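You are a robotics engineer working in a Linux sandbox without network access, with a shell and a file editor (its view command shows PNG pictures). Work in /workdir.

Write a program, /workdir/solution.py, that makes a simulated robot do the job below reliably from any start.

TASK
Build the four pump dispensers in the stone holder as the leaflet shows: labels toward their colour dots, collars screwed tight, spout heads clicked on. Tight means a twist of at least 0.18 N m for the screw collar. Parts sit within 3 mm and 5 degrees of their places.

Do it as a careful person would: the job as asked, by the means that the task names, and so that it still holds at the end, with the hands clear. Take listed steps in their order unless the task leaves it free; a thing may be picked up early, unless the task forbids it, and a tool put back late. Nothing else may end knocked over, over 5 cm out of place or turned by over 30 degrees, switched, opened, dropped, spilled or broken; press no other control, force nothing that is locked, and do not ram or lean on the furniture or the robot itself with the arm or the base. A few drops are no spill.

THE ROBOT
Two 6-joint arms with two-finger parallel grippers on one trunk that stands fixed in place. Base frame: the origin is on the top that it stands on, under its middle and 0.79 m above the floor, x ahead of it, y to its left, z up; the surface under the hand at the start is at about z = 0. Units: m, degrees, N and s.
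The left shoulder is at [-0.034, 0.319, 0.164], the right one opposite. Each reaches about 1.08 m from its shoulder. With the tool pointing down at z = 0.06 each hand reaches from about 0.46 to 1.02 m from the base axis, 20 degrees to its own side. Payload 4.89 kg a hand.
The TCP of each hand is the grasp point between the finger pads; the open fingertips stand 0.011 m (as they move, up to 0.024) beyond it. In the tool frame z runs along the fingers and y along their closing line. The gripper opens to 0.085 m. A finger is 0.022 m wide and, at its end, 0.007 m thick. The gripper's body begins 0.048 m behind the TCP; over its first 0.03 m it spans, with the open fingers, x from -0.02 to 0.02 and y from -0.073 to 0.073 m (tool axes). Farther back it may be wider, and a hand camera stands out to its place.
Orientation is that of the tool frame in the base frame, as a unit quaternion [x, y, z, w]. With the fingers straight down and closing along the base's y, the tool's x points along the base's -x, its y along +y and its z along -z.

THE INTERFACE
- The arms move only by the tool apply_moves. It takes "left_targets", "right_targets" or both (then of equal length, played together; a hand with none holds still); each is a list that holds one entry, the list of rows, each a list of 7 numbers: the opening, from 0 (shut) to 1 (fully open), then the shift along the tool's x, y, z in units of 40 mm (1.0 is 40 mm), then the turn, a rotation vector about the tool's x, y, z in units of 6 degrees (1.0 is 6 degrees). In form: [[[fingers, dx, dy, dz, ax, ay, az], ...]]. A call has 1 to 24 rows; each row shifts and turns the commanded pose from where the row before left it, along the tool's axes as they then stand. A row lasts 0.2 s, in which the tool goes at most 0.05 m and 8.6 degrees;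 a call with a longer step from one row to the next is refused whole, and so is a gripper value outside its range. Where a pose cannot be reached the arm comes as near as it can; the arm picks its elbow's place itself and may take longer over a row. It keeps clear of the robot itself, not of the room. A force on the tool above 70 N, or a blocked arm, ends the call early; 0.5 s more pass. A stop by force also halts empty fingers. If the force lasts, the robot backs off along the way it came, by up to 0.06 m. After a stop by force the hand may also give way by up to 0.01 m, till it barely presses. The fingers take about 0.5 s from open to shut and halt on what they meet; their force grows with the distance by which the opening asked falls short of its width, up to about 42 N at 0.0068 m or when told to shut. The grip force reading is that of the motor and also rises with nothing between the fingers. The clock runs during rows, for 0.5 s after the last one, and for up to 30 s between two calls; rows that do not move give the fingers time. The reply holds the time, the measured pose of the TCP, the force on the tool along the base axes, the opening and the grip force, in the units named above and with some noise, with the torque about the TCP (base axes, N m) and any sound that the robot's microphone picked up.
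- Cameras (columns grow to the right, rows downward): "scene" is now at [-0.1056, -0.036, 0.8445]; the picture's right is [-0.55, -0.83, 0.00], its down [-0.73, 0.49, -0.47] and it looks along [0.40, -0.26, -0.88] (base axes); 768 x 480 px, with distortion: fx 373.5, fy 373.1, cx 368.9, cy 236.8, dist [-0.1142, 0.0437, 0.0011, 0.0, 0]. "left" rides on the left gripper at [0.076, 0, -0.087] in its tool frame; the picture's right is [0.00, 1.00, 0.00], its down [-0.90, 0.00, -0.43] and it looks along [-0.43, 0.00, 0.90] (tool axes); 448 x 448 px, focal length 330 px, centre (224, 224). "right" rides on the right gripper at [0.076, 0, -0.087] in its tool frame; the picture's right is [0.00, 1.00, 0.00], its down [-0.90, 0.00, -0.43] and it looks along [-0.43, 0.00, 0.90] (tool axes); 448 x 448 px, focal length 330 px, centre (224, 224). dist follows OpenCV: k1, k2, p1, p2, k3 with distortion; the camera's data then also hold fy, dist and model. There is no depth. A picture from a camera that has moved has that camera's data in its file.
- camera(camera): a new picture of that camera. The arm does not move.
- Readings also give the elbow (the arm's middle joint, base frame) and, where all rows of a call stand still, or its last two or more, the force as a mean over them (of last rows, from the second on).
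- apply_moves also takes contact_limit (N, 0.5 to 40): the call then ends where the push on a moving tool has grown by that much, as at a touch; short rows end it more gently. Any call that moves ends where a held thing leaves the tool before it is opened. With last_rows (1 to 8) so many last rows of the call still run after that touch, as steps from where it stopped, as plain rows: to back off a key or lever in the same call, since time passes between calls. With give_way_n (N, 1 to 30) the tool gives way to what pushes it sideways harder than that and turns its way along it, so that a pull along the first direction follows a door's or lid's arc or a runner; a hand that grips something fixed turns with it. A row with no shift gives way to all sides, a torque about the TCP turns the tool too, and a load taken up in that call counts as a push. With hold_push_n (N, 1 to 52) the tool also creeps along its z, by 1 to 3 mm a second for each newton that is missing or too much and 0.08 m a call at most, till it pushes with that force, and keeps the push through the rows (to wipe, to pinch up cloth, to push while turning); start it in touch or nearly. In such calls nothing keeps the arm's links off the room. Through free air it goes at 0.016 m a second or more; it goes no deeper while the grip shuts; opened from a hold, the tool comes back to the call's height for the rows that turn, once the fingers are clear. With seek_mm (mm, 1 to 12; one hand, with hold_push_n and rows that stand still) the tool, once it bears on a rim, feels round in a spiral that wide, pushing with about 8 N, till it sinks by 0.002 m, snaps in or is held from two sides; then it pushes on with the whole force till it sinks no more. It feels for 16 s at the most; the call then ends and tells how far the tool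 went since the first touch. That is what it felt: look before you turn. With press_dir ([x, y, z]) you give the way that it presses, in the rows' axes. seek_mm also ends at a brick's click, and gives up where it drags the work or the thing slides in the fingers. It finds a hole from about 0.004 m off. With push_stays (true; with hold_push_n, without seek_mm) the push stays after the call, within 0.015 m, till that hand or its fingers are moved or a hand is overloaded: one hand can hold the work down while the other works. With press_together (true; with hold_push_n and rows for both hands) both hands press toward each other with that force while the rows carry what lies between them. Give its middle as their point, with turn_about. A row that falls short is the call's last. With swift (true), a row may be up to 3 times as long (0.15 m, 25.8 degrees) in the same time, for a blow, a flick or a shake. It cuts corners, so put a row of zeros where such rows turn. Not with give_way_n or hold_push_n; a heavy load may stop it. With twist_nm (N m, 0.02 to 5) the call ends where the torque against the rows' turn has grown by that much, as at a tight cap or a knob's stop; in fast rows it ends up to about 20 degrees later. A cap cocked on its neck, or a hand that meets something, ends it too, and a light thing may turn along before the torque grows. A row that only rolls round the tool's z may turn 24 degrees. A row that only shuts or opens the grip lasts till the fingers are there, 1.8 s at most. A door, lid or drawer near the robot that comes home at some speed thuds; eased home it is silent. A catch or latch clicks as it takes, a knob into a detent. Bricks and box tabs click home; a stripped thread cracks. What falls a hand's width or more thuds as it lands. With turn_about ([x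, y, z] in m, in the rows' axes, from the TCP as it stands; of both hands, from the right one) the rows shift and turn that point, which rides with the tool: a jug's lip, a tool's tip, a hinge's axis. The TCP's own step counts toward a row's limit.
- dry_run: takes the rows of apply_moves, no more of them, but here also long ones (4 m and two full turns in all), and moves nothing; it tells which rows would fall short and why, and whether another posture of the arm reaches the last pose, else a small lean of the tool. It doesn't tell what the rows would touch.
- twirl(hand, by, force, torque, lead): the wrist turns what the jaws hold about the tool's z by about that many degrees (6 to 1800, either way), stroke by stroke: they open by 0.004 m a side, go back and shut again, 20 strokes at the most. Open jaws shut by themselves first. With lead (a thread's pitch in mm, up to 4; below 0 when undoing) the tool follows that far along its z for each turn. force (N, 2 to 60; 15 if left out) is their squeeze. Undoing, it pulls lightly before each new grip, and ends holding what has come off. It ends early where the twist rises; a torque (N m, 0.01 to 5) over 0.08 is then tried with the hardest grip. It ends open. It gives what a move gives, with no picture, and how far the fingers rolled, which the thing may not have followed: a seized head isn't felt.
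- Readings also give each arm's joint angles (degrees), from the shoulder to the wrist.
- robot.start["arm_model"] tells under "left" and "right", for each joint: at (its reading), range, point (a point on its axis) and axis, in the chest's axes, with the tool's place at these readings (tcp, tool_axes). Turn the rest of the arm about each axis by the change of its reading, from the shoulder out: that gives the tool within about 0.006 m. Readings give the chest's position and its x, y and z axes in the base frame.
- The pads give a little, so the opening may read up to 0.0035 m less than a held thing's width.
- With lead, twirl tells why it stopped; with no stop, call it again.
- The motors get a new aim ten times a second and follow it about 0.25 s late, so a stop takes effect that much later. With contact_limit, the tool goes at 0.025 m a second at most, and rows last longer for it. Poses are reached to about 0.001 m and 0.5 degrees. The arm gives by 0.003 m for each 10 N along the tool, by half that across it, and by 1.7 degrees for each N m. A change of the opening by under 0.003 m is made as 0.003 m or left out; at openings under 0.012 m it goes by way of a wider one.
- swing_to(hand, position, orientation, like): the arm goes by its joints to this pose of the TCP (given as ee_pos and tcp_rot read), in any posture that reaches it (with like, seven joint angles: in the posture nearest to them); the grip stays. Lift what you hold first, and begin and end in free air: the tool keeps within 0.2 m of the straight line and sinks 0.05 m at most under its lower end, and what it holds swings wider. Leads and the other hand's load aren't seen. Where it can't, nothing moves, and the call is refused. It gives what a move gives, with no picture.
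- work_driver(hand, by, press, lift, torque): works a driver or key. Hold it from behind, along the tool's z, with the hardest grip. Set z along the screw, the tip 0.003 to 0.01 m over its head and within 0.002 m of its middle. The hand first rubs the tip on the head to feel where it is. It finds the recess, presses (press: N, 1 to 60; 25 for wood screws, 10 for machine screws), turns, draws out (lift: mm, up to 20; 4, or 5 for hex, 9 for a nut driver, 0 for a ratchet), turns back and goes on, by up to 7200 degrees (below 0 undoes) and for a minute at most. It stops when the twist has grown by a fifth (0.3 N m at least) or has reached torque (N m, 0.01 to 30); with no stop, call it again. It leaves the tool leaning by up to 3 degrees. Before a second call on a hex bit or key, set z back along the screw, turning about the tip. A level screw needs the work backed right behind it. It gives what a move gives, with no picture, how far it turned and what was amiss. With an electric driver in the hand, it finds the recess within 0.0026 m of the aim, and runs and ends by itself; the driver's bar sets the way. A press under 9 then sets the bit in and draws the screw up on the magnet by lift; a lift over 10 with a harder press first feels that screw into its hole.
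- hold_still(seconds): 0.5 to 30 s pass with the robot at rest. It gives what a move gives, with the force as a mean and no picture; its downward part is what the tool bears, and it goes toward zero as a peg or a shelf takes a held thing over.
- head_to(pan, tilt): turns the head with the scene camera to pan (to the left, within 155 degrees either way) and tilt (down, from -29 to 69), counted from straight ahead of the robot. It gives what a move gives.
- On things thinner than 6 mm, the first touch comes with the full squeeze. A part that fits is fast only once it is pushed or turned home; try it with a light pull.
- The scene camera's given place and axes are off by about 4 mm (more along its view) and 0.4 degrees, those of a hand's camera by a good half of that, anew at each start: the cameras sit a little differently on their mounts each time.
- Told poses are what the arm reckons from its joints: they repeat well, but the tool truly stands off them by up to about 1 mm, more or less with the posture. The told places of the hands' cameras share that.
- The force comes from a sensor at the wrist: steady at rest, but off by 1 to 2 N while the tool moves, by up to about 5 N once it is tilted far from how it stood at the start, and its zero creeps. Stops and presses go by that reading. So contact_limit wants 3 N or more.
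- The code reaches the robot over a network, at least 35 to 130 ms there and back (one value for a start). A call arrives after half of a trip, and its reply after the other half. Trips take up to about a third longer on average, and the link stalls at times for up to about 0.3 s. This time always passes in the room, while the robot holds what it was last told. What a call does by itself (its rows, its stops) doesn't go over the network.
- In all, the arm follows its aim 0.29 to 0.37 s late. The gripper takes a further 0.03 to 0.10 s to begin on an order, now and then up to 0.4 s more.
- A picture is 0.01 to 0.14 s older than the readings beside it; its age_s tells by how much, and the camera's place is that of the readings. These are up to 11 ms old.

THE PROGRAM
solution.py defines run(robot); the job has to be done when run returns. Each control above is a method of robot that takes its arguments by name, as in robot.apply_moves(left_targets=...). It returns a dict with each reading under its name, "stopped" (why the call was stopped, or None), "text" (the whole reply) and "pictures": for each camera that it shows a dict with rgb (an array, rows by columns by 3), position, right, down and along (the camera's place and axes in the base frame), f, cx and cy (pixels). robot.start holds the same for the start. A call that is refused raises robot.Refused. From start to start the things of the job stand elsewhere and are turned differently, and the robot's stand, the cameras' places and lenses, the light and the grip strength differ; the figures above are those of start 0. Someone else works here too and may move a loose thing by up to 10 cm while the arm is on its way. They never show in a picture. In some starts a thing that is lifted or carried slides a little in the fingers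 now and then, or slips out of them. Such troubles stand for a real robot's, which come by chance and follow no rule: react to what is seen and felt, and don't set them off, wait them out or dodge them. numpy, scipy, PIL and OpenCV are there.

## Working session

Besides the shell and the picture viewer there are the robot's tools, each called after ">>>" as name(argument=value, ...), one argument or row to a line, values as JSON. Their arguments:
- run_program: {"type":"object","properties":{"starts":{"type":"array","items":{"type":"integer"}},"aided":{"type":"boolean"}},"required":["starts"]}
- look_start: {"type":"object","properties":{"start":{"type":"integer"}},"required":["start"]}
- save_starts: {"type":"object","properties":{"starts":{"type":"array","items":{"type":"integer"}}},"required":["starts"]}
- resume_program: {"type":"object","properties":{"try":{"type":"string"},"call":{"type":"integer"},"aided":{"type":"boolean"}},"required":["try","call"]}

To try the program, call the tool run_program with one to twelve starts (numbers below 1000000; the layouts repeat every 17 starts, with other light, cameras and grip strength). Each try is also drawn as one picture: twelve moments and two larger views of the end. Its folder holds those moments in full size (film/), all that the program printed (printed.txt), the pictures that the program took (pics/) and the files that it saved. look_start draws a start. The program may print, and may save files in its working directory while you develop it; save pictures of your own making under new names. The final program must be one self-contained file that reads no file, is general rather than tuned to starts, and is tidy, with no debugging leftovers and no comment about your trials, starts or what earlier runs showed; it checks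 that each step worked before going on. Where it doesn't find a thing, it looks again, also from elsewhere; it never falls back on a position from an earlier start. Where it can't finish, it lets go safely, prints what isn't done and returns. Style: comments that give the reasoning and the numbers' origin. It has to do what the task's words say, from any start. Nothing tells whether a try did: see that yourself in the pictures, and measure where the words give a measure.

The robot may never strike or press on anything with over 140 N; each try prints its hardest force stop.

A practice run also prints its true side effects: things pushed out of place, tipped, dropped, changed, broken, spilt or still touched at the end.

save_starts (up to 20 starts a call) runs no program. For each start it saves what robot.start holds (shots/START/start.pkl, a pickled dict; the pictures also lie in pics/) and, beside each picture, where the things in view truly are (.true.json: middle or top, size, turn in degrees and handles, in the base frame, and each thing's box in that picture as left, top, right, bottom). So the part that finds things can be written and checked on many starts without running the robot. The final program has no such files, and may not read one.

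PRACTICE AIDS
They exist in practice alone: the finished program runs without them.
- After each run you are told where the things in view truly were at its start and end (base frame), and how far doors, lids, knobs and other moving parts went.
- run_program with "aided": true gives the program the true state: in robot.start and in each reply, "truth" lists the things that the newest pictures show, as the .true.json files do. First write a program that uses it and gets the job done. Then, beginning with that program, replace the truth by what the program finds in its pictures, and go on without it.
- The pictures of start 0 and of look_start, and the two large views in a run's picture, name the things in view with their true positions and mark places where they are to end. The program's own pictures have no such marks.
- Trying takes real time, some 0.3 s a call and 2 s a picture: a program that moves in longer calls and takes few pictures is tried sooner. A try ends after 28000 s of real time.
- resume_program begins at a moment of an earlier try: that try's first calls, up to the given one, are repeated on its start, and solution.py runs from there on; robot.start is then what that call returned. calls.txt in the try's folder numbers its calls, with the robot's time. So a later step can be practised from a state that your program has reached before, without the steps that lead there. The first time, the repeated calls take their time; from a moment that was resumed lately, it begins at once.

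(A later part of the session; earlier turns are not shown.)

```bash
cd /workdir; tail -c +14001 src/d_*.py
```

```text
 at in pixels])
    return (shown.mean(0) > 0.7) & (fits | ~shown).all(0)


def settle_on(thing, pictures, others, height=0.003):
    """The thing, fitted as one that rests on something. Round things keep their yaw."""
    tilt, yaw = 8 * thing.fallen, 6 * (thing.fallen or thing.kind not in ROUND)
    return fit(thing, [picture for picture in pictures if picture.faces(thing)], others,
               [0.004, 0.004, height * (thing.kind != "holder"), tilt, tilt, yaw], reaches=(5, 3.5, 2.5, 2, 1.5, 1.5))


def lattice(low, high, step):
    """Points a step apart between two corners; on the bench if these have no height."""
    return np.column_stack(grid(*[np.arange(a, b, step) for a, b in zip(low, high)], *[[0.0]] * (3 - len(low))))


def solid_to(kind, others):
    """Those of the others that such a part can't be in: a collar may be round a pump."""
    return [t for t in others if (kind, t.kind) != ("collar", "pump")]


def guess_among(poses, pictures, others, places, step):
    """Things that the pictures roughly show: each has one of the poses, shifted to one of the
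    places, which are a step apart. The likeliest come first."""
    blocks = [b for t in solid_to(poses[0].kind, others) for b in t.blocks()]
    places = places[distances(places + np.mean([pose.middle for pose in poses], 0), blocks) > 0.003]
    cells = (places - places.min(0, initial=1)) // [0.09, 0.09, 0.06] @ [10000, 100, 1]   # over a cell, a thing looks much the same
    guesses = []
    for pose in poses:
        likely = np.any([has_tones(pose, picture, places) for picture in pictures], 0) & (places[:, 2] + pose.floor > -0.005)
        for cell in np.unique(cells[likely]):
            here = places[likely & (cells == cell)]
            scores = match(pose.turned(shift=here.mean(0)), pictures, [], here - here.mean(0), 0.7 * step)
            for _ in range(3):
                if scores.max() > 0.15:
                    guesses.append(pose.turned(shift=here[scores.argmax()]))
                    guesses[-1].score = scores.max()
                scores = scores * (np.linalg.norm(here - here[scores.argmax()], axis=1) > 0.02)
    return sorted(guesses, key=lambda guess: -guess.score)


def is_shown(thing, pictures):
    """Whether a fitted thing has both its edges and its tones in the pictures."""
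    return thing.score > SURE[thing.kind] and any(has_tones(thing, picture, np.zeros(3)) for picture in pictures)


def search(poses, pictures, others, places, step, count):
    """Up to count such things, each fitted to the pictures; the clearest first."""
    # Many guesses at one place count less, to leave room for other places.
    guesses = guess_among(poses, pictures, others, places, step)[:1000]
    middles = np.reshape([guess.middle for guess in guesses], (-1, 3))
    rivals = np.tril(np.linalg.norm(middles - middles[:, None], axis=-1) < 0.012).sum(1)
    order = np.argsort(0.08 * rivals - [guess.score for guess in guesses])[:4 * count + 8 + 12 * poses[0].fallen]
    found = []
    for thing in sorted(filter(None, (settle_on(guesses[i], pictures, others) for i in order)), key=lambda t: -t.score):
        if len(found) < count and not any(map(thing.overlaps, solid_to(thing.kind, others + found))):
            thing = settle_on(thing, pictures, others + found)   # those found so far may hide some of it
            if thing and is_shown(thing, pictures):
                found.append(thing)
    return found


def merit(thing, pictures):
    """How much of the pictures' edges a fitted thing accounts for, beyond the third or so that
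    chance gives. Only its neck tells a bottle's ends apart."""
    neck = copy.copy(thing)
    neck.shape = thing.shape[2:]
    telling = max(picture.share_of(neck, [thing])[0] for picture in pictures) if thing.kind == "bottle" else 1
    return (min(thing.score, 2 * telling) - 0.3) * np.sqrt(thing.count)


def identify(guess, pictures, others):
    """The part that close pictures show near a guess, turned any way; or None. It looks much the
    same from its other end or spun about its axis, so the best fit has to beat those poses too."""
    poses, best, fits = any_poses(guess.kind) + rest_poses(guess.kind, fallen=True) + [guess], guess, []
    for count in (20, 10, 6):
        places = lattice(best.middle - [0.018, 0.018, 0.012], best.middle + [0.019, 0.019, 0.033], 0.003)
        guesses = guess_among([pose.turned(shift=-pose.middle) for pose in poses], pictures, others, places, 0.003)
        fits += [t for t in (settle_on(g, pictures, others) for g in guesses[:count])
                 if t and t.floor > -0.007 and not any(map(t.overlaps, solid_to(t.kind, others)))]
        best = max(fits, key=lambda t: merit(t, pictures), default=None)
        if not best or best.score < 0.35:
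            return None
        tilts = np.concatenate([turn("x", [0, -12, 12, 180]), turn("y", [-12, 12])])
        spins = turn("z", range(0, 360 if guess.kind == "head" else 1, 10))
        poses = [best.turned(best.axes @ tilt @ spin @ best.axes.T) for tilt in tilts for spin in spins]
    return best if is_shown(best, pictures) else None


def measure(thing, pictures, others):
    """The thing as the pictures show it, if the last of them has it within about 10 mm of where
    it is thought to be; else None. A part in the holder has less play, and a known height."""
    fitted = thing.pocket is not None
    steps = 0.0015 * (np.arange(-3, 4) if fitted else np.arange(-6, 7))
    shifts = np.column_stack(grid(steps, steps, [0.0]))
    turns = ([0, -2, 2] if thing.kind == "holder" else np.arange(-24, 25, 6) if thing.kind == "head" else
             [0] if fitted or (thing.kind in ROUND and not thing.lying) else [0, -8, 8])
    guesses = []
    for guess in (thing.turned(turn("z", angle)) for angle in turns):
        scores = match(guess, pictures[-1:], others, shifts, 0.001) - 5 * np.linalg.norm(shifts, axis=1)
        guesses.append((scores.max(), guess.turned(shift=shifts[scores.argmax()])))
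    height = 0 if fitted else 0.001 if thing.fallen else 0.003
    fits = [settle_on(guess, pictures, others, height) for _, guess in sorted(guesses, key=lambda g: -g[0])[:3]]
    seen = max(filter(None, fits), key=lambda t: t.score, default=None)
    if not seen or pictures[-1].share_of(seen, others)[0] < SURE[thing.kind]:
        return None
    if fitted or thing.fallen or thing.kind == "holder":
        return seen
    # Pictures tell the distance less well than a known floor does. Pumps hang 3 mm over their tray.
    floors = np.array([TRAY + 0.003] if thing.kind == "pump" else [0, TRAY])
    drop, sight = floors[abs(floors - seen.floor).argmin()] - seen.floor, seen.middle - pictures[-1].p
    return settle_on(seen.turned(shift=sight * drop / sight[2]), pictures, others, 0)


def in_hand(load, picture, carried):
    """The load, in the tool's frame, as it sits in the fingers; None if it isn't seen there. From
    one side, lower and farther off look much alike. So its place along the pads is measured while
    it still stands on its floor; once carried, it is taken to slide down or to turn between them."""
    tool = picture.hand[0]
    thing, bare = load.carried_by(tool.p, tool.axes), copy.copy(picture)
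    bare.hand = [tool]
    pads, along = tool.p + pinch_depth(load.kind) * tool.axes[:, 2], np.cross(tool.axes[:, 1], UP)
    spread = ([0.0004, 0.001, 0.002] if carried else [0.002, 0.001, 0.0003]) + [0.7, 1.5, 2 * (load.kind not in ROUND)]
    fitted = lambda guess: fit(guess, [bare], [], spread, np.column_stack([along, np.cross(UP, along), UP]), pads)
    x, y, down = grid(np.arange(-0.003, 0.0031, 0.001), [-0.001, 0, 0.001], np.arange(-0.006, 0.03, 0.001) * carried)
    shifts = np.unique(np.outer(x, along) + np.outer(y, tool.axes[:, 1]) - np.outer(down, UP), axis=0)
    guesses = {}

    def try_out(tilt, spin):
        swing = Rotation.from_rotvec(tilt * tool.axes[:, 1], degrees=True).as_matrix()
        guess = thing.moved(pads + swing @ (thing.p - pads), swing @ thing.axes @ turn("z", spin))
        scores = match(guess, [bare], [], shifts, 0.0006, held=True) - 40 * np.linalg.norm(shifts[:, :2], axis=1)
        guesses[tilt, spin] = scores.max() - 0.004 * abs(tilt) - 0.001 * abs(spin), guess.turned(shift=shifts[scores.argmax()])

    ranked = lambda: sorted(guesses, key=lambda angles: -guesses[angles][0])
    for spin in range(-48, 49, 4) if load.kind == "head" else [0]:   # its spout is a lever to spin it by
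        try_out(0, spin)
    spin = ranked()[0][1]
    for tilt in range(-24, 25, 3) if carried else []:
        try_out(tilt, spin)
    seen = fitted(thing)
    for angles in ranked()[:3]:
        other = fitted(guesses[angles][1])
        if other and (not seen or other.score > seen.score + 0.08):
            seen = other
    return seen.seen_from(tool.p, tool.axes) if seen and seen.score > 0.35 else None


def hue(colours):
    """A colour by its ratios, which light changes little, and only a quarter of its brightness."""
    level = np.log(np.median(colours, 0) + 8)
    return level - 0.75 * level.mean()


def read_dots(holder, pictures, others):
    """Turns the holder's front to the side with the dots, and gives their colours."""
    readings = []
    for side in (holder, holder.turned(turn("z", 180))):
        patch = np.column_stack(grid([-0.002, 0, 0.002], [-0.002, 0, 0.002], [0])) @ side.axes.T
        colours = [np.vstack([picture.colours_at(side.at(x, DOT_Y, HOLDER_TOP) + patch, side, others) for picture in pictures])
                   for x in POCKET_X]
        if min(map(len, colours)) >= 5:
            hues = np.array([hue(c) for c in colours])
            readings.append((hues.std(0).sum(), side.axes, hues))
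    variety, axes, hues = max(readings, key=lambda reading: reading[0], default=(0, None, None))
    if variety < 0.4:   # bare stone is much the same all along
        return None
    holder.axes = axes
    return hues


def label_on(side, picture, others):
    """How clearly the picture shows white paper on a bottle's front: a label gives over 1.5, bare
    plastic under 1.25 in light or shade. NaN if that side is not in sight."""
    patch = lambda *heights: side.p + np.column_stack(grid(np.linspace(-0.012, 0.012, 7), [-0.022], heights)) @ side.axes.T
    label, above, below = (picture.colours_at(points, side, others) for points in
                           (patch(*np.linspace(0.036, 0.060, 9)), patch(0.070, 0.072), patch(0.021, 0.024)))
    if unit(picture.p - side.at(0, -0.022, 0.05)) @ -side.axes[:, 1] < 0.25 or len(label) < 30 or len(above) < 6:
        return np.nan
    paper = np.percentile(label, 70, axis=0) + 8   # between the lines of print
    plastic = np.max([np.median(strip, 0) + 8 for strip in (above, below) if len(strip) >= 6], 0)
    return min((paper / plastic).max(), 2) * paper.min() / picture.bench


def read_bottle(bottle, pictures, others):
    """Notes the bottle's colour, and turns its front to the side that bears the label."""
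    sides = [bottle.moved(bottle.p, bottle.axes @ turn("z", 90 * k)) for k in range(4)]
    shoulder = np.column_stack(grid(np.linspace(-0.014, 0.014, 7), [-0.015, -0.017], [0.0762]))
    body = np.vstack([picture.colours_at(side.p + shoulder @ side.axes.T, side, others) for side in sides for picture in pictures])
    labels = np.ma.median(np.ma.masked_invalid([[label_on(side, picture, others) for side in sides] for picture in pictures]), 0).filled(0)
    if len(body) > 10 and labels.max() > 1.4 and labels.max() > 1.3 * np.sort(labels)[-2]:
        bottle.axes, bottle.colour, bottle.faced = sides[labels.argmax()].axes, hue(body), True


class Camera:
    """The camera on a hand."""

    def __init__(self, arm):
        self.arm, self.data = arm, arm.robot.start["pictures"][arm.hand]
        self.place, self.axes, self.score = CAMERA_PLACE, CAMERA_AXES, 0.5
        self.calibrate()

    def calibrate(self):
        """Finds how the camera truly sits on its mount, from a picture of the open fingers. It is
        said to be off by about 2 mm and 0.25 degrees."""
        if self.score > 0.8 or self.arm.width < Arm.FULL - 0.001:
            return
        picture, pads = Picture(self.data, CAMERA_PLACE, CAMERA_AXES, []), Thing("pads", (0, 0, 0))
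        shifts = np.column_stack(grid(*[np.arange(-0.008, 0.0081, 0.0007)] * 3))
        pads.p = shifts[match(pads, [picture], [], shifts, 0.0005, held=True).argmax()]
        pads = fit(pads, [picture], [], [0.004] * 3 + [0.35] * 3, pivot=pads.p + CAMERA_PLACE)
        if pads and pads.score > self.score:
            self.place, self.axes, self.score = pads.axes.T @ (CAMERA_PLACE - pads.p), pads.axes.T @ CAMERA_AXES, pads.score

    def view(self, p, axes, kind=View):
        """What it has in sight with the tool in this pose."""
        hand = Thing("hand", p, axes=axes)
        hand.shape = hand_shape(self.arm.width)
        load = [self.arm.load.carried_by(p, axes)] if self.arm.load else []
        return kind(self.data, p + axes @ self.place, axes @ self.axes, [hand] + load)

    def take(self):
        self.data = self.arm.robot.camera(camera=self.arm.hand)["pictures"][self.arm.hand]
        self.calibrate()
        # The picture's own axes have more digits than the reading of the tool's.
        told = np.column_stack([self.data[name] for name in ("right", "down", "along")])
        return self.view(self.arm.p, Rotation.from_matrix(told @ CAMERA_AXES.T).as_matrix(), Picture)
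```

```bash
cd /workdir; head -n 250 src/e_*.py
```

```text
# ---------------------------------------------------------------------------------------------
# What stands where, and which hand can take it where.
# ---------------------------------------------------------------------------------------------
HOVER_LOOSE, HOVER_FITTED = 0.128, 0.160   # heights for a carried part: over the rack, over the heads
HEADINGS, LEANS = np.arange(0.0, 360, 10), np.array([0.0, 15, 25, 35, 45])
ANY_LEANS = np.append([-25, -15, -8, 8], LEANS)   # for fallen parts; below 0 the camera's side goes down
# A quarter turn of a part on the bench takes the tool from one of these leans to the other.
# They leave the camera and the wrist equally far, about 0.025 m, over the bench.
TURNING_LEANS = (50.0, -40.0)


def pad_reach(axes, direction):
    """How far the pads, 22 mm wide, stand out in a direction from where they pinch."""
    return 0.006 * (axes[..., 2] @ direction) + 0.011 * abs(axes[..., 0] @ direction)


def grips(thing):
    """The headings and leans at which a part may be taken, and what each costs."""
    small, other_way = thing.kind in SMALL, []   # the other way, a part can be moved but not stood up
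    if thing.lying:   # across its axis, or by its ends
        sides, other_way = [0.0, 180], [90.0, 270] * small
    elif thing.kind in ROUND:
        sides = HEADINGS
    elif thing.kind == "bottle":   # by two opposite sides
        sides = np.arange(0.0, 360, 90)
    elif not thing.inverted:   # across its spout, or nearly so
        sides = np.add.outer([90.0, 270], [-24, -12, 0, 12, 24]).ravel()
    else:   # with its spout on the bench, it is free all round
        sides, other_way = [90.0, 270], np.add.outer([0.0, 180], [-40, -20, 0, 20, 40]).ravel()
    leans = ANY_LEANS if thing.fallen else LEANS if thing.kind in ROUND else LEANS[:3]
    sides, leans = grid(np.append(sides, other_way), leans)
    headings = thing.direction + sides
    costs = 0.6 * abs(wrap(sides, 90)) * (thing.kind == "head") + 150 * np.isin(sides, other_way)
    for barred in thing.barred:
        costs = costs + 200 * (abs(wrap(headings - barred, 180)) < 35)
    return headings, leans, costs


def grip_pose(thing, heading, lean):
    """The tool's pose on a part that rests."""
    axes, axis, low = pointing(heading, lean), thing.axes[:, 2], GRIP[thing.kind][2]
    lowest = thing.floor + pad_reach(axes, -UP)   # with the pads' tips on its floor
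    if not thing.lying:
        low += 0.005 * (thing.kind == "head" and thing.inverted)   # over its spout
        pinch = thing.middle + np.multiply.outer(lowest + low - thing.middle[2], axis / axis[2])
    else:   # a pump by its boss, a head short of its spout, the others in their middle
        reach = pad_reach(axes, -axis)
        along = {"pump": low + reach, "head": 0.012 - pad_reach(axes, axis)}.get(thing.kind, HEIGHT[thing.kind] / 2 + 0 * reach)
        pinch = thing.p + np.multiply.outer(along, axis)
        pinch[..., 2] = np.maximum(pinch[..., 2], lowest + 0.003)
    return pinch - pinch_depth(thing.kind) * axes[..., 2], axes


def by_ends(load):
    return abs(load.axes[1, 2]) > 0.7


def gripped(load):
    """A part in the tool's frame, once the fingers have centred it and laid it flat against the pads."""
    across = load.axes[1] * ([0, 0, 1] if by_ends(load) else [1, 1, 0])   # the closing line in the part's frame
    if load.kind == "bottle":
        across = across * (abs(across) == abs(across).max())
    load = load.turned(Rotation.align_vectors([0, 1, 0], load.axes @ unit(across))[0].as_matrix())
    return load.turned(shift=-load.middle * [0, 1, 0])


def can_tip(load, axes):
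    """Whether a quarter turn about the closing line brings a load nearer to standing. A head that
    is held along its spout can only be laid on its top: the spout would be in the fingers' way."""
    thing = load.carried_by(0, axes)
    along_spout = load.kind == "head" and abs(load.axes[1, 1]) > 0.7
    return not by_ends(load) and (thing.lying or (thing.inverted and not along_spout))


def holding(load, goal):
    """The tool's pose that puts its load where the goal is."""
    axes = goal.axes @ load.axes.T
    return goal.p - axes @ load.p, axes


def heading_of(axes):
    return bearing(np.cross(UP, axes[..., 1]))


def hover_rise(thing):
    """How far a part has to be lifted from its place before it can travel."""
    return max((HOVER_LOOSE if thing.pocket is None and thing.floor < 0.03 else HOVER_FITTED) - thing.floor, 0.03)


def hover(hand, thing, p, axes):
    return inverse(hand, p + hover_rise(thing) * UP, axes)


def tool_balls(width, load=None):
    balls = [(*load.at(x, y, z), r) for x, y, z, r in BALLS[load.kind]] if load else []
    return np.vstack([hand_balls(width)] + balls)


def needs_turning(thing):
    """A pump goes into its bottle straight from where it lies; other parts are stood up first."""
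    return thing.fallen and thing.kind != "pump"


class Plan:
    """Which hand takes which part with which grip, and where it puts it."""

    def __init__(self, cost, hand, thing, heading, lean, goal):
        self.cost, self.hand, self.thing, self.heading, self.lean, self.goal = cost, hand, thing, heading, lean, goal
        self.aim = thing.seen_from(*grip_pose(thing, heading, lean))   # the part between the open fingers
        self.load = gripped(self.aim)

    @property
    def grip(self):
        """The tool's pose on the part, as that was last measured."""
        return holding(self.aim, self.thing)


class Bench:
    def __init__(self, robot):
        self.robot = robot
        self.arms = {hand: Arm(robot, hand) for hand in OTHER}
        self.room = Room(robot.start["pictures"]["scene"]["position"], self.arms)
        self.hand = "left"                    # the one that is out; the other one is parked
        self.holder, self.rack, self.dots = None, None, None
        self.strip = None                     # from y to y: between rack and bottles nothing foreign lies
        self.loose = []                       # parts that are still to be fitted
        self.built = [{} for _ in POCKET_X]   # the parts in each pocket, by kind
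        self.tight = [False] * len(POCKET_X)

    def things(self, but=None):
        fitted = [part for parts in self.built for part in parts.values()]
        return [t for t in self.loose + fitted + [self.holder, self.rack] if t not in (None, but)]

    def blocks(self, but=None):
        """All that is known to be in the way, but for a part and what it goes onto."""
        spared = lambda t: t is but or (but is not None and but.pocket is not None and t.pocket == but.pocket)
        return [b for thing in self.things() if not spared(thing) for b in thing.blocks()]

    def home(self, kind, pocket):
        """A part as it is to end."""
        part = Thing(kind, self.holder.at(POCKET_X[pocket], 0, POCKET_FLOOR + HOME[kind]), self.holder.yaw)
        part.pocket, part.faced = pocket, True
        return part

    def open_pockets(self, kind):
        """The pockets that are ready for this kind of part. Those near the right arm's base come
        last, as what stands there is in the way of its shoulder."""
        ready = [k for k, parts in enumerate(self.built)
                 if len(parts) == STEPS.index(kind) and (kind != "head" or self.tight[k])]
        return sorted(ready, key=lambda k: -np.linalg.norm((self.home(kind, k).p - SHOULDER)[:2]))

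    def goals(self, kind, pocket):
        """The ways in which a part may go home: a round one turned at will."""
        home = self.home(kind, pocket)
        return [home.turned(turn("z", yaw)) for yaw in range(0, 360 if kind in ROUND else 1, 10)]

    def column_costs(self, hand, thing, p, axes, opening, level=CLUTTER):
        """What it costs to go straight down to each of these poses on a part; infinite where it
        can't be done."""
        rise = hover_rise(thing) * np.array([0, 0.1, 0.25, 0.5, 0.75, 1])
        q = inverse(hand, p[:, None] + rise[:, None] * UP, axes[:, None])
        balls, other, blocks = hand_balls(opening), PARKED[OTHER[hand]], self.blocks(thing)
        if level < CLUTTER:
            blocks += [block((0, y + side), 2, 1, CLUTTER) for y, side in zip(self.strip, (-1, 1))]
        leeway = self.room.leeway(hand, q[:, 0], balls, blocks, other, level)
        ok = leeway > 0
        leeway[ok] = np.minimum(self.room.leeway(hand, q[ok], balls, blocks, other, level).min(-1),
                                self.room.leeway(hand, q[ok, -1], balls, blocks, other) + 0.004)
        # Room for the fingers counts most, then an upright tool, then joints far from their ends.
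        lean = np.degrees(np.arccos(np.clip(-axes[:, 2, 2], -1, 1)))
        strain = np.maximum(abs(q[..., 5]).max(-1) - 140, 0) + np.maximum(30 - q[..., 2].min(-1), 0)
        cost = 2500 * np.maximum(0.008 - leeway, 0) + 0.4 * lean + 0.2 * strain + 0.02 * abs(q[:, 0, 5])
        return np.where(leeway > 0, cost, np.inf)

    def lean_costs(self, hand, thing, leans, headings=HEADINGS):
        """What it costs, for each heading, to hold a part on a free spot with each of these leans."""
        pinch = np.append(thing.middle[:2], thing.floor + 0.015)
        return sum(self.column_costs(hand, thing, pinch - 0.018 * axes[..., 2], axes, GRIP[thing.kind][1], RIM)
                   for axes in (pointing(headings, lean) for lean in leans))

    def turning_room(self, hand, thing):
        """At how many headings this hand can lean far enough to tip a part over where it lies."""
        return min(np.isfinite(self.lean_costs(hand, thing, (0, lean))).sum() for lean in TURNING_LEANS)

    def plans(self, hand, thing, goals):
        """For each grip that this hand can get on the part, the best of the goals: these are the
        part in one place, turned in several ways."""
        width, opening, _ = GRIP[thing.kind]
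        headings, leans, costs = grips(thing)
        costs = costs + self.column_costs(hand, thing, *grip_pose(thing, headings, leans), opening)
        usable = [i for i in np.argsort(costs) if np.isfinite(costs[i])]
        if thing.kind in ROUND and not thing.lying:   # one heading is as good as another for what follows
            usable = {leans[i]: i for i in usable[::-1]}.values()
        plans = []
        for i in usable:
            plan = Plan(costs[i], hand, thing, headings[i], leans[i], thing)
            if goals:
                p, axes = (np.array(values) for values in zip(*(holding(plan.load, goal) for goal in goals)))
                there = self.column_costs(hand, goals[0], p, axes, width + 0.010)
                plan.cost, plan.goal = plan.cost + there.min(), goals[there.argmin()]
            plans += [plan] * int(np.isfinite(plan.cost))
        return plans

    def passable(self, plan):
        """Whether the arm gets to the part, on to its goal, and back to its parking place."""
        hand, thing, empty = plan.hand, plan.thing, hand_balls(Arm.FULL)
        stops = [self.arms[hand].q, hover(hand, thing, *plan.grip),
                 hover(hand, plan.goal, *holding(plan.load, plan.goal)), PARKED[hand]]
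        legs = [(empty, self.blocks()), (tool_balls(GRIP[thing.kind][0], plan.load), self.blocks(thing)),
                (empty, self.blocks(thing) + plan.goal.blocks())]
        return all(self.room.path(hand, a, b, balls, blocks, PARKED[OTHER[hand]]) is not None
                   for a, b, (balls, blocks) in zip(stops, stops[1:], legs))

    def best(self, plans):
        """The cheapest plan that is passable, or None. Changing hands costs extra."""
        plans = sorted(plans, key=lambda plan: plan.cost + 8 * (plan.hand != self.hand))
        for hand in dict.fromkeys(plan.hand for plan in plans):
            for plan in [plan for plan in plans if plan.hand == hand][:8]:
                if self.passable(plan):
                    return plan
        return None

    def choose(self, options, hands=OTHER):
        """The best plan for any of these pairs of a part and its goals, or None."""
        return self.best(plan for thing, goals in options for hand in hands for plan in self.plans(hand, thing, goals))

    def reachable(self, thing):
        return self.choose([(thing, [])]) is not None


# ---------------------------------------------------------------------------------------------
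# Getting about and looking.
# ---------------------------------------------------------------------------------------------
# Where the things of the job are laid out: from the robot's foot to the leaflet, within the hands' reach.
LAID_OUT = (0.07, -0.75), (0.475, 0.33)
ROLLED = (-0.10, -0.85), (0.53, 0.55)   # how far a fallen part may roll and still be got at


class Scout(Bench):
    def __init__(self, robot):
        super().__init__(robot)
        self.cameras = {hand: Camera(arm) for hand, arm in self.arms.items()}

    def travel(self, arm, goal, opening=None):
        """Takes the arm to a posture, over and around everything."""
        for _ in range(3):
            balls = tool_balls(max(arm.width, opening or 0), arm.load)
            path = self.room.path(arm.hand, arm.q, goal, balls, self.blocks(), self.arms[OTHER[arm.hand]].q)
```

```bash
cd /workdir; tail -n +251 src/e_*.py
```

```text
            if path is None:
                raise Trouble(f"the {arm.hand} arm finds no clear way")
            arm.follow(path, opening)
            if np.linalg.norm(arm.p - forward(arm.hand, goal)[0][7]) < 0.015 and abs(arm.q - goal).max() < 6:
                return
        raise Trouble(f"the {arm.hand} arm did not arrive")

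    def park(self, hand):
        if abs(self.arms[hand].q - PARKED[hand]).max() > 6:
            self.travel(self.arms[hand], PARKED[hand])

    def use(self, hand):
        """Parks the other arm and returns this one."""
        self.park(OTHER[hand])
        self.hand = hand
        return self.arms[hand]

    def unfold(self, arm):
        """An arm may start bent over backwards, elbow down. Rows can't bring it out of that."""
        if abs(inverse(arm.hand, arm.p, arm.axes) - arm.q)[:5].max() < 5:
            return
        base, roll = np.clip(arm.q[[0, 5]], -160, 160)
        for shoulder, elbow in ((-24, 80), (-30, 95), (-15, 70), (-24, 54)):
            try:
                return arm.swing(np.array([base, shoulder, elbow, shoulder + elbow, 90, roll]))
            except self.robot.Refused:
                continue
        raise Trouble(f"the {arm.hand} arm can't be brought into its working posture")

    def look_at(self, target, distance, heading=None, pitch=10, aside=0, hands=OTHER):
        """A picture of the target by the hand that best gets a free sight of it, or None. The camera
        stands off the target by pitch degrees, toward heading or so far aside of it, as nearly as it can."""
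        target = np.array(target, float)
        headings, pitches = grid(np.arange(0.0, 360, 15), pitch + np.array([-10.0, 0, 10, 20]))
        axes = pointing(headings, 14 - pitches)   # 14 degrees off the tool's z is clear of the fingers
        eyes = target + distance * apply(turn("z", headings) @ turn("y", pitches), UP)
        screens = [b for t in self.things() if t.depth(target) < -0.003 for b in t.blocks()] + [post(SHOULDER, 0.07, 0.23)]
        sight = target + np.linspace(0.02 / distance, 1, 40)[:, None, None] * (eyes - target)
        wish = 4 * abs(pitches - pitch) + 500 * (distances(sight, screens).min(0) < 0.008)
        if heading is not None:
            wish += 4 * abs(abs(wrap(headings - heading)) - aside)
        options = []
        for hand in hands:
            q = inverse(hand, eyes - axes @ CAMERA_PLACE, axes)
            free = self.room.leeway(hand, q, hand_balls(Arm.FULL), self.blocks(), PARKED[OTHER[hand]]) > 0.003
            cost = wish + abs(q - self.arms[hand].q) @ [1, 1, 1, 0.5, 0.5, 0.2] + 100 * (hand != self.hand)
            options += [(cost[i], hand, q[i]) for i in np.flatnonzero(free)]
        options.sort(key=lambda option: option[0])
        for _, hand, q in options[:1] + options[6:7] + [o for o in options if o[1] != options[0][1]][:1]:
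            try:
                self.travel(self.use(hand), q, Arm.FULL)
            except Trouble:
                continue
            return self.cameras[hand].take()
        return None

    def look_again(self, target, distance, pitch, aside):
        """A picture of the target from another side than the last one, as a list."""
        return self.look_around([(target, distance, heading_of(self.arms[self.hand].axes), pitch, aside)])

    def look_around(self, views):
        return [picture for picture in (self.look_at(*view) for view in views) if picture]

    def sweep(self, again):
        """Pictures of the whole bench; when again, from other places."""
        random = self.room.random
        if not again:
            return self.look_around([((0.28, y, 0), 0.42, 180, 15, 0, ["left"]) for y in np.linspace(0.17, -0.53, 5)])
        return self.look_around([((random.uniform(0.2, 0.36), y, 0), 0.33, random.uniform(0, 360), 10, 0, hands)
                                 for hands, ys in ((["left"], np.linspace(0.2, -0.45, 5)), (["right"], [-0.5, -0.63])) for y in ys])

    def lacking(self, kind):
        """How many parts of this kind are neither fitted nor found."""
        return sum(kind not in parts for parts in self.built) - sum(t.kind == kind for t in self.loose)

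    def survey(self):
        """Finds the holder, the rack and the parts; big things first, as they hide the small ones."""
        for again in (False, True, True):
            pictures = self.sweep(again)
            if self.dots is None:
                self.holder = next(iter(search(rest_poses("holder"), pictures, [], lattice(*LAID_OUT, 0.006), 0.006, 1)), None)
            for kind in filter(self.lacking, STEPS):
                self.loose += search(rest_poses(kind), pictures, self.things(), lattice(*LAID_OUT, 0.003), 0.003, self.lacking(kind))
                if kind == "pump":
                    self.find_rack()
            for bottle in (t for t in self.loose if not t.faced):
                read_bottle(bottle, pictures, self.things(bottle))
            if self.dots is None and self.holder:
                self.inspect_holder()
            if self.dots is not None and not any(map(self.lacking, STEPS)):
                break
        if self.dots is None:
            raise Trouble("the holder is not to be found")
        across = [t.p[1] for t in self.things() if t.kind in ("bottle", "pump", "holder")]
        self.strip = min(across), max(across) + 0.02

    def find_rack(self):
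        """The rack is a bar, 0.25 m long, in which the pumps hang in a row."""
        pumps = np.array([t.p for t in self.loose if t.kind == "pump"])
        if len(pumps) > 1:
            along = np.linalg.svd(pumps - pumps.mean(0))[2][0]
            self.rack = Thing("rack", pumps.mean(0) * [1, 1, 0], bearing(along))
            self.rack.shape = [(block(AXIS, 0.227 - np.ptp(pumps @ along) / 2, 0.015, 0.048, 0, 0, 0), "")]

    def inspect_holder(self):
        """Measures the holder from near by, and reads its dots."""
        pictures = self.look_around([(self.holder.at(x, 0, HOLDER_TOP), 0.24) for x in (-0.05, 0.05)])
        seen = pictures and measure(self.holder, pictures, self.things(self.holder))
        if seen:
            self.dots, self.holder = read_dots(seen, pictures, self.things(self.holder)), seen

    def check_holder(self):
        """Looks whether the holder is still where it was; if not, all that it holds went with it."""
        old, others = self.holder, self.loose + [self.rack] * (self.rack is not None)
        for heading in (180, 90):
            pictures = self.look_around([(old.p, 0.36, heading)])
            if not pictures or measure(old, pictures, self.things(old)):
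                return
            for new in search(rest_poses("holder"), pictures, others, lattice(old.p[:2] - 0.12, old.p[:2] + 0.12, 0.006), 0.006, 1):
                self.holder = new.turned(turn("z", 180 * (abs(wrap(new.yaw - old.yaw)) > 90)))
                for parts in self.built:
                    for kind, part in parts.items():
                        parts[kind] = part.seen_from(old.p, old.axes).carried_by(self.holder.p, self.holder.axes)
                return

    def find(self, kind, place=None):
        """Looks for a lacking part: around the place where it was lost, from two sides, and then
        everywhere. Tells whether it was found."""
        decoys = []
        if place is not None:
            place = np.append(place[:2], 0)
            first = self.look_around([(place, 0.33)])
            if self.follow_up(kind, first, decoys, False):
                return True
            if self.follow_up(kind, first + self.look_again(place, 0.42, 20, 150), decoys, True):
                return True
        return self.follow_up(kind, self.sweep(True), decoys, True)

    def follow_up(self, kind, pictures, decoys, perched):
        """Takes a close look at whatever may be the part in these pictures: on the bench, then in
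        its place, and with perched, on top of something. Notes where it was fooled."""
        others = self.things()
        bare = [picture.without(others) for picture in pictures]
        step = 0.005 if kind == "bottle" else 0.003

        def leads_on(poses, places, step):
            avoid = self.room.all_fixed()[len(BACKDROP):] + [post(d, 0.015, 1) for d in decoys]
            for guess in search(poses, bare, others, places[distances(places, avoid) > 0], step, 3):
                if self.examine(guess):
                    return True
                decoys.append(guess.middle)
            return False

        if leads_on(rest_poses(kind, fallen=True), lattice(*ROLLED, step), step) or self.fell_home(kind, pictures):
            return True
        if not perched:
            return False
        places = lattice((*LAID_OUT[0], 0.015), (*LAID_OUT[1], 0.14), step + 0.001)
        perches = [b for t in others if t.kind in ("holder", "rack") or t.pocket is not None for b in t.blocks()]
        return leads_on(any_poses(kind), places[distances(places, perches) < 0.012 + HEIGHT[kind] / 4], step + 0.001)

    def examine(self, guess):
        """Looks at what may be a part from two sides; if it is one, notes how it truly rests."""
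        kind, others, middle = guess.kind, self.things(), guess.middle
        pictures = self.look_around([(middle, 0.22, None, 20)]) + self.look_again(middle, 0.22, 20, 110)
        if len(pictures) < 2 or np.linalg.norm(pictures[0].p - pictures[1].p) < 0.035:
            return False
        part = identify(guess, [picture.without(others) for picture in pictures], others)
        if not part or min(picture.share_of(part, others)[0] or 1 for picture in pictures) < SURE[kind]:
            return False
        part.p[2] -= min(part.floor, 0)
        standing = part.upright and measure(rest_poses(kind)[0].moved(part.p, turn("z", part.yaw)), pictures, others)
        self.loose.append(standing if standing and standing.score > part.score - 0.12 else part)
        return True

    def fell_home(self, kind, pictures):
        """Whether a pump or a collar that slipped out over its bottle went into place by itself."""
        for pocket in self.open_pockets(kind) if kind in ROUND else []:
            part = self.home(kind, pocket)
            part.p += np.append(self.built[pocket]["bottle"].p[:2] - part.p[:2], UNSCREWED * (kind == "collar"))
            if any(measure(part, [picture], self.things()) for picture in pictures):
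                for picture in self.look_around([(part.middle + 0.03 * UP, 0.2, self.holder.yaw - 90, 20)]):
                    seen = measure(part, [picture], self.things())
                    if seen and seen.score > 0.6 and has_tones(seen, picture, np.zeros(3)):
                        self.built[pocket][kind] = seen
                        return True
        return False

    def face(self, bottle):
        """Looks at a bottle from corner to corner till its label is found."""
        pictures = []
        for corner in (45, 225, 135, 315):
            pictures += self.look_around([(bottle.middle, 0.26, bottle.yaw + corner, 35)])
            seen = pictures and measure(bottle, pictures, self.things(bottle))
            if not seen:
                break
            bottle.p, bottle.axes = seen.p, seen.axes
            read_bottle(bottle, pictures, self.things(bottle))
            if bottle.faced:
                return
        self.loose.remove(bottle)
        raise Missing(bottle, "a bottle's label is not to be seen")

    def free_spots(self):
        """Places in the strip where a picture shows the bench or a tray's floor plain and bare;
        those farthest from everything first."""
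        middle = 0.6 * self.strip[1] + 0.4 * self.strip[0]
        picture = self.look_at((0.28, middle, 0), 0.40, 180)
        if picture is None:
            return []
        x, y = grid(np.arange(0.16, 0.42, 0.015), np.arange(*self.strip, 0.015))
        spots = np.column_stack([x, y, np.full(len(x), TRAY / 2)])
        at = picture.pixels(spots[:, None] + np.column_stack(grid(*[np.linspace(-0.03, 0.03, 21)] * 2, [0])))
        edgy = np.where(picture.free[at], picture.edge_maps(1).max(0)[at] > 0.5, 1).mean(1)
        room = distances(spots, self.blocks())
        chosen = []
        for i in np.argsort(edgy - np.minimum(room, 0.1)):
            if edgy[i] < 0.05 and room[i] > 0.045 and all(np.linalg.norm(spots[i] - s) > 0.035 for s in chosen):
                chosen.append(spots[i])
        return chosen
```

```bash
cd /workdir; head -n 270 src/f_*.py
```

```text
# ---------------------------------------------------------------------------------------------
# The work itself.
# ---------------------------------------------------------------------------------------------
# For each part: how far over its place it first meets what it goes onto (m), the push (N) at which
# it has arrived, and how far over its place it may then be. A collar stops on the thread 8.5 mm
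# up, or at 14 mm on the pump's flange, from where it drops when let go. A head stops 8.5 mm up
# before it clicks; at 12.5 mm it has missed the stem.
FITTING = {"bottle": (0.022, 8, 0.004), "pump": (0.070, 5, 0.003), "collar": (0.044, 4, 0.0155), "head": (0.0125, 4, 0.0105)}
PITCH = 3      # of the thread, mm
TWIST = 0.3    # N m: well over the 0.18 asked, as the wrist reads it to about 0.05
TRIES = 14     # for the four parts of one kind


class Job(Scout):
    def __init__(self, robot):
        super().__init__(robot)
        self.origin = None   # where the part in hand was taken from

    # ----- taking and setting down -----
    def pick(self, plan):
        arm, thing = self.use(plan.hand), plan.thing
        self.travel(arm, hover(arm.hand, thing, *plan.grip), Arm.FULL)
        pictures = []
        for gap in (0.018, 0.004):   # from the fingertips down to its top
            pictures.append(self.cameras[arm.hand].take())
            seen = measure(thing, pictures, self.things(thing))
            if seen:
                thing.p, thing.axes = seen.p, seen.axes
            elif len(pictures) > 1:   # from higher up, something may have hidden it
                self.loose.remove(thing)
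                raise Missing(thing, f"a {thing.kind} is not where it was")
            p, axes = grip_pose(thing, heading_of(plan.grip[1]), plan.lean)
            pinch = p[2] + pinch_depth(thing.kind) * axes[2, 2]
            depth = thing.top - (pinch - pad_reach(axes, -UP))
            arm.approach(p + (depth + gap) * UP, axes, GRIP[thing.kind][1])
        if arm.feel(p, axes, 5):   # a finger is on a tray's rim: a higher grip will do if the pads get 4.5 mm
            arm.line(arm.p + 0.0015 * UP, axes)
            if thing.top - (pinch + arm.p[2] - p[2] + 0.006 / axes[2, 2]) < 0.0045:
                thing.barred += (heading_of(axes),)
                raise Trouble(f"the fingers met something beside a {thing.kind}")
        self.loose.remove(thing)
        self.origin = thing
        self.close_on(arm, thing)
        arm.line(arm.p + hover_rise(thing) * UP, axes, step=0.02)

    def close_on(self, arm, thing):
        width, opening, _ = GRIP[thing.kind]
        load = gripped(thing.seen_from(arm.p, arm.axes))
        if abs(arm.grip(0) - (HEIGHT[thing.kind] if by_ends(load) else width)) > 0.003:
            arm.grip(opening)
            raise Missing(thing, f"the fingers did not close on a {thing.kind}")
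        arm.load = load
        arm.load.shape, arm.load.barred = SHAPES[thing.kind], ()
        arm.load = in_hand(arm.load, self.cameras[arm.hand].take(), False) or arm.load

    def let_go(self, arm, gap=0.010):
        """Opens the fingers by that much, and gives the part as it stays behind."""
        thing, arm.load = arm.load.carried_by(arm.p, arm.axes), None
        arm.grip(GRIP[thing.kind][0] + gap)
        return thing

    def touch_down(self, arm, goal):
        """Carries the load to a place on the bench and lowers it till it stands; it may hang lower
        in the fingers than it was taken."""
        p, axes = holding(arm.load, goal)
        self.travel(arm, hover(arm.hand, goal, p, axes))
        arm.line(np.append(p[:2], arm.p[2]), axes)
        if not arm.feel(np.append(p[:2], arm.p[2] - arm.load.carried_by(arm.p, axes).floor - 0.012), axes, 4):
            raise Trouble(f"a {goal.kind} finds nothing to stand on")

    def set_down(self, arm, goal, turning=False):
        """Puts the load on the bench; with turning, on its foot if this grip allows it."""
        self.touch_down(arm, goal)
        while turning and can_tip(arm.load, arm.axes):
            self.quarter_turn(arm)
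        thing = self.let_go(arm)
        arm.line(arm.p + hover_rise(thing) * UP)
        if not thing.fallen:
            self.loose.append(thing)
        elif not self.examine(thing):
            raise Missing(thing, f"a {thing.kind} did not stay where it was put")

    def quarter_turn(self, arm):
        """Tips the load over onto its next face: the hand takes it leaning one way and puts it down
        leaning the other, each at a heading where there is room for that."""
        thing, heading = arm.load.carried_by(arm.p, arm.axes), heading_of(arm.axes)
        ahead = turn("z", heading)[:, 0]
        if thing.inverted:   # a head goes onto its back, with the spout in the air
            face = thing.axes[:, 1] if thing.kind == "head" else ahead
        else:
            face = thing.axes[:, 2] * (1 if thing.kind == "head" and abs(thing.axes[2, 1]) < 0.7 else -1)
        way = 1 if face @ ahead > 0 else -1
        first, second = TURNING_LEANS[::way]
        if not np.isfinite(self.lean_costs(arm.hand, thing, [first], np.array([heading]))[0]):
            self.regrip(arm, 0, way)
            self.swing_load(arm, 0, first)
        self.regrip(arm, first, way)
        self.swing_load(arm, second, 0)

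    def regrip(self, arm, lean, way):
        """Takes a new grip on a load that is to be tipped forward (way 1) or back (-1). While the
        hand swings, the part lies between the loosened fingers, so that it can't roll off."""
        thing, heading = self.let_go(arm, 0.004), heading_of(arm.axes)
        axes, tipped = pointing(heading, lean), thing.turned(pointing(heading, -90 * way) @ pointing(heading).T)
        # The pads stay 3 mm inside the face that is down now and the one that will be.
        pinch = thing.middle
        for direction, pose in ((-UP, thing), (way * turn("z", heading)[:, 0], tipped)):
            pinch = pinch - direction * max(0.003 + pad_reach(axes, direction) - (pose.middle[2] - pose.floor), 0)
        if thing.kind == "head" and thing.axes[2, 1] < -0.7 and arm.axes[:, 2] @ thing.axes[:, 2] > 0.3:
            # On its back it rolls till its spout leans out of the gap, where a swinging finger's
            # edge would topple it. So the pads first slide over the whole spout.
            arm.line(arm.p + 0.014 * thing.axes[:, 2])
        arm.line(pinch - pinch_depth(thing.kind) * axes[:, 2], axes)
        self.close_on(arm, thing)

    def swing_load(self, arm, lean, later):
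        """Lifts the load and puts it back on its spot with this lean of the tool, at a heading that
        also leaves room for a later one."""
        thing = arm.load.carried_by(arm.p, arm.axes)
        costs = self.lean_costs(arm.hand, thing, (lean, later)) + 0.02 * abs(wrap(HEADINGS - heading_of(arm.axes)))
        if not np.isfinite(costs).any():
            raise Trouble(f"there is no room to turn a {thing.kind} over")
        goal = thing.turned(pointing(HEADINGS[costs.argmin()], lean) @ arm.axes.T)
        goal.p[2] += thing.floor - goal.floor
        self.origin = thing
        arm.line(arm.p + hover_rise(thing) * UP, step=0.02)
        self.touch_down(arm, goal)

    def way_out(self, thing):
        """The shift by 0.04 m that takes a part best away from everything."""
        body, shifts = np.array([thing.at(*ball[:3]) for ball in BALLS[thing.kind]]), 0.04 * turn("z", HEADINGS)[..., 0]
        blocks = self.blocks(thing) + self.room.all_fixed()
        return shifts[sum(distances(body + t * shifts[:, None], blocks).min(-1) for t in (0.25, 0.5, 1)).argmax()]

    def drag(self, thing):
        """Gets a part out from where no proper grip is to be had, and looks for it again. A small one
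        is pinched anyhow, 8 mm off the pads' middle; a long one is drawn along by the shut fingers
        pressing on its top. Tells whether a hand got at it."""
        shift, small = self.way_out(thing), thing.kind in SMALL
        if small:
            opening, tips = 0.066, np.append((thing.middle + 0.2 * shift)[:2], thing.floor + 0.003)
        else:
            opening, tips = 0, thing.corners[thing.corners[:, 2] > thing.top - 0.001].mean(0)
        axes = pointing(*grid(np.arange(0.0, 360, 5), ANY_LEANS))
        p = tips - fingertip(0) * axes[..., 2] + np.outer(0.011 * abs(axes[:, 2, 0]), UP)
        options = []
        for hand in self.arms:
            costs = self.column_costs(hand, thing, p, axes, opening)
            for share in (0.3, 0.6, 1):   # of the way out; the more the better
                costs = np.maximum(costs, self.column_costs(hand, thing, p + share * shift, axes, opening))
                options.append((costs.min() - 100 * share, hand, costs.argmin(), share))
        cost, hand, i, share = min(options)
        if not np.isfinite(cost):
            return False
        arm, p, axes, shift = self.use(hand), p[i], axes[i], share * shift
        self.travel(arm, hover(hand, thing, p, axes), opening)
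        arm.approach(p + (thing.top - tips[2] + 0.006) * UP, axes)
        if small:
            arm.feel(p, axes, 4)
            arm.grip(0)
            for step in (RIM * UP, shift, -(RIM + TRAY) * UP):
                arm.feel(arm.p + step, axes, 5)
            arm.grip(opening)
        elif arm.feel(p - 0.005 * UP, axes, 3):   # 1.5 mm deeper, the arm's give keeps about 5 N on it
            arm.feel(arm.p + shift - 0.0015 * UP, axes, 12)
        arm.line(arm.p + hover_rise(thing) * UP)
        self.loose.remove(thing)
        self.find(thing.kind, thing.middle + shift)
        return True

    # ----- fitting -----
    def peek(self, arm, p, axes, seat, rank):
        """A picture from near this pose, with the load moved out of the line of sight to the seat;
        with rank, from the next best place."""
        camera, back = self.cameras[arm.hand], np.cross(axes[:, 1], UP)
        points = p + np.outer([0.035, 0.05, 0.02, 0, -0.03, -0.05], back)
        q = inverse(arm.hand, points, axes)
        free = self.room.leeway(arm.hand, q, tool_balls(arm.width, arm.load), self.blocks(), self.arms[OTHER[arm.hand]].q) > 0
        free[3] = True   # the plan has seen to that one
        views = [camera.view(point, axes) for point in points]
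        shown = [len(view.edges(seat, self.things(seat) + view.hand)[0]) + 1 for view in views]
        order = np.argsort(-(shown * np.linspace(1, 0.7, len(points)) * free))
        self.travel(arm, q[order[rank % free.sum()]])
        return camera.take()

    def remeasure(self, thing, picture):
        """Notes where the picture shows the holder or a fitted part; tells whether it does."""
        seen = measure(thing, [picture], self.things(thing))
        if seen:
            thing.p, thing.axes = seen.p, seen.axes
        return seen is not None

    def line_up(self, arm, goal, rank):
        """Measures the load and its seat in one picture, so that the arm's and the camera's errors
        cancel. Gives the goal as it truly lies."""
        parts = self.built[goal.pocket]
        seat = parts.get("pump") or parts.get("bottle") or self.holder
        p, axes = holding(arm.load, goal)
        picture = self.peek(arm, p + hover_rise(goal) * UP, axes, seat, rank)
        arm.load = in_hand(arm.load, picture, True) or arm.load
        picture.hand[1] = arm.load.carried_by(picture.hand[0].p, picture.hand[0].axes)
        if not self.remeasure(seat, picture):
            raise Trouble(f"the place for a {goal.kind} is not to be seen")
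        home = self.home(goal.kind, goal.pocket)
        if parts:
            home.p[:2] = seat.p[:2]
        return home.moved(home.p, goal.axes if goal.kind in ROUND else home.axes)

    def place(self, arm, goal, rank):
        entry, force, most = FITTING[goal.kind]
        goal = self.line_up(arm, goal, rank)
        p, axes = holding(arm.load, goal)
        arm.line(p + hover_rise(goal) * UP, axes)
        arm.approach(p + (entry + 0.005) * UP, axes)
        if goal.kind == "head":   # its spout has to point right before it clicks: a last look
            arm.load = in_hand(arm.load, self.cameras[arm.hand].take(), True) or arm.load
            p, axes = holding(arm.load, goal)
            arm.approach(p + (entry + 0.003) * UP, axes)
        touched = arm.feel(p - 0.007 * UP, axes, force)
        caught = lambda: most < arm.p[2] - p[2] < entry + 0.003 and goal.kind != "pump"   # a tube would bend
        if caught():   # on a chamfer, which has shifted the hand: push on from where it is now
            touched = arm.feel(np.append(arm.p[:2], p[2] - 0.009), axes, 2 * force)
        if caught():   # on a rim
            arm.seek(10)
        if not touched or arm.p[2] - p[2] > most:
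            raise Trouble(f"a {goal.kind} does not go in")
        if goal.kind == "head":
            self.click_on(arm, goal)
        self.let_go(arm)
        goal.p[2] += UNSCREWED * (goal.kind == "collar")
        self.built[goal.pocket][goal.kind] = goal
        arm.line(p + hover_rise(goal) * UP, axes)
        if not self.sight(goal):
            del self.built[goal.pocket][goal.kind]
            raise Missing(goal, f"a {goal.kind} did not stay in its place")

    def click_on(self, arm, goal):
        """Pushes a head down its stem till it snaps. The arm gives by 3 mm for each 10 N."""
        for force in (17, 25, 30):
            if "snap" not in arm.reply["text"]:
                p, axes = holding(arm.load, goal)
                arm.feel(np.append(arm.p[:2], p[2] - 0.0005 * force), axes, force)
            if "snap" in arm.reply["text"]:
                return
            arm.load = in_hand(arm.load, self.cameras[arm.hand].take(), True) or arm.load   # the pads may slide instead
            if arm.load.carried_by(arm.p, arm.axes).p[2] < goal.p[2] + 0.002:
                return
        raise Trouble("a head does not click on")

    def sight(self, part):
        """Whether a fitted part is to be seen in its place, from where the hand is or from the sides."""
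        pictures = (self.look_at(part.middle + 0.03 * UP, 0.22, self.holder.yaw + side, 20) for side in (90, -90))
        return self.remeasure(part, self.cameras[self.hand].take()) or any(p and self.remeasure(part, p) for p in pictures)

    def screwing_plan(self, collar):
        """The hand and heading that leave the wrist free to roll by 90 degrees either way."""
        (p, axes), plans = grip_pose(collar, HEADINGS, 0 * HEADINGS), []
        for hand, arm in self.arms.items():
            costs, q = self.column_costs(hand, collar, p, axes, GRIP["collar"][1]), hover(hand, collar, p, axes)
            for i in np.flatnonzero(np.isfinite(costs)):
                free = next((n for n in range(9) if not np.isfinite(costs[i - n - 1] + costs[(i + n + 1) % len(costs)])), 9)
                stroke = min(10 * free, JOINT_MAX[5] - abs(q[i, 5]))
                cost = 2 * (90 - stroke) + 0.05 * abs(q[i] - arm.q).sum() + 20 * (hand != self.hand)
                plans.append(Plan(cost, hand, collar, HEADINGS[i], 0.0, collar))
        return self.best(plans)

    def tighten(self, pocket):
        collar = self.built[pocket]["collar"]
```

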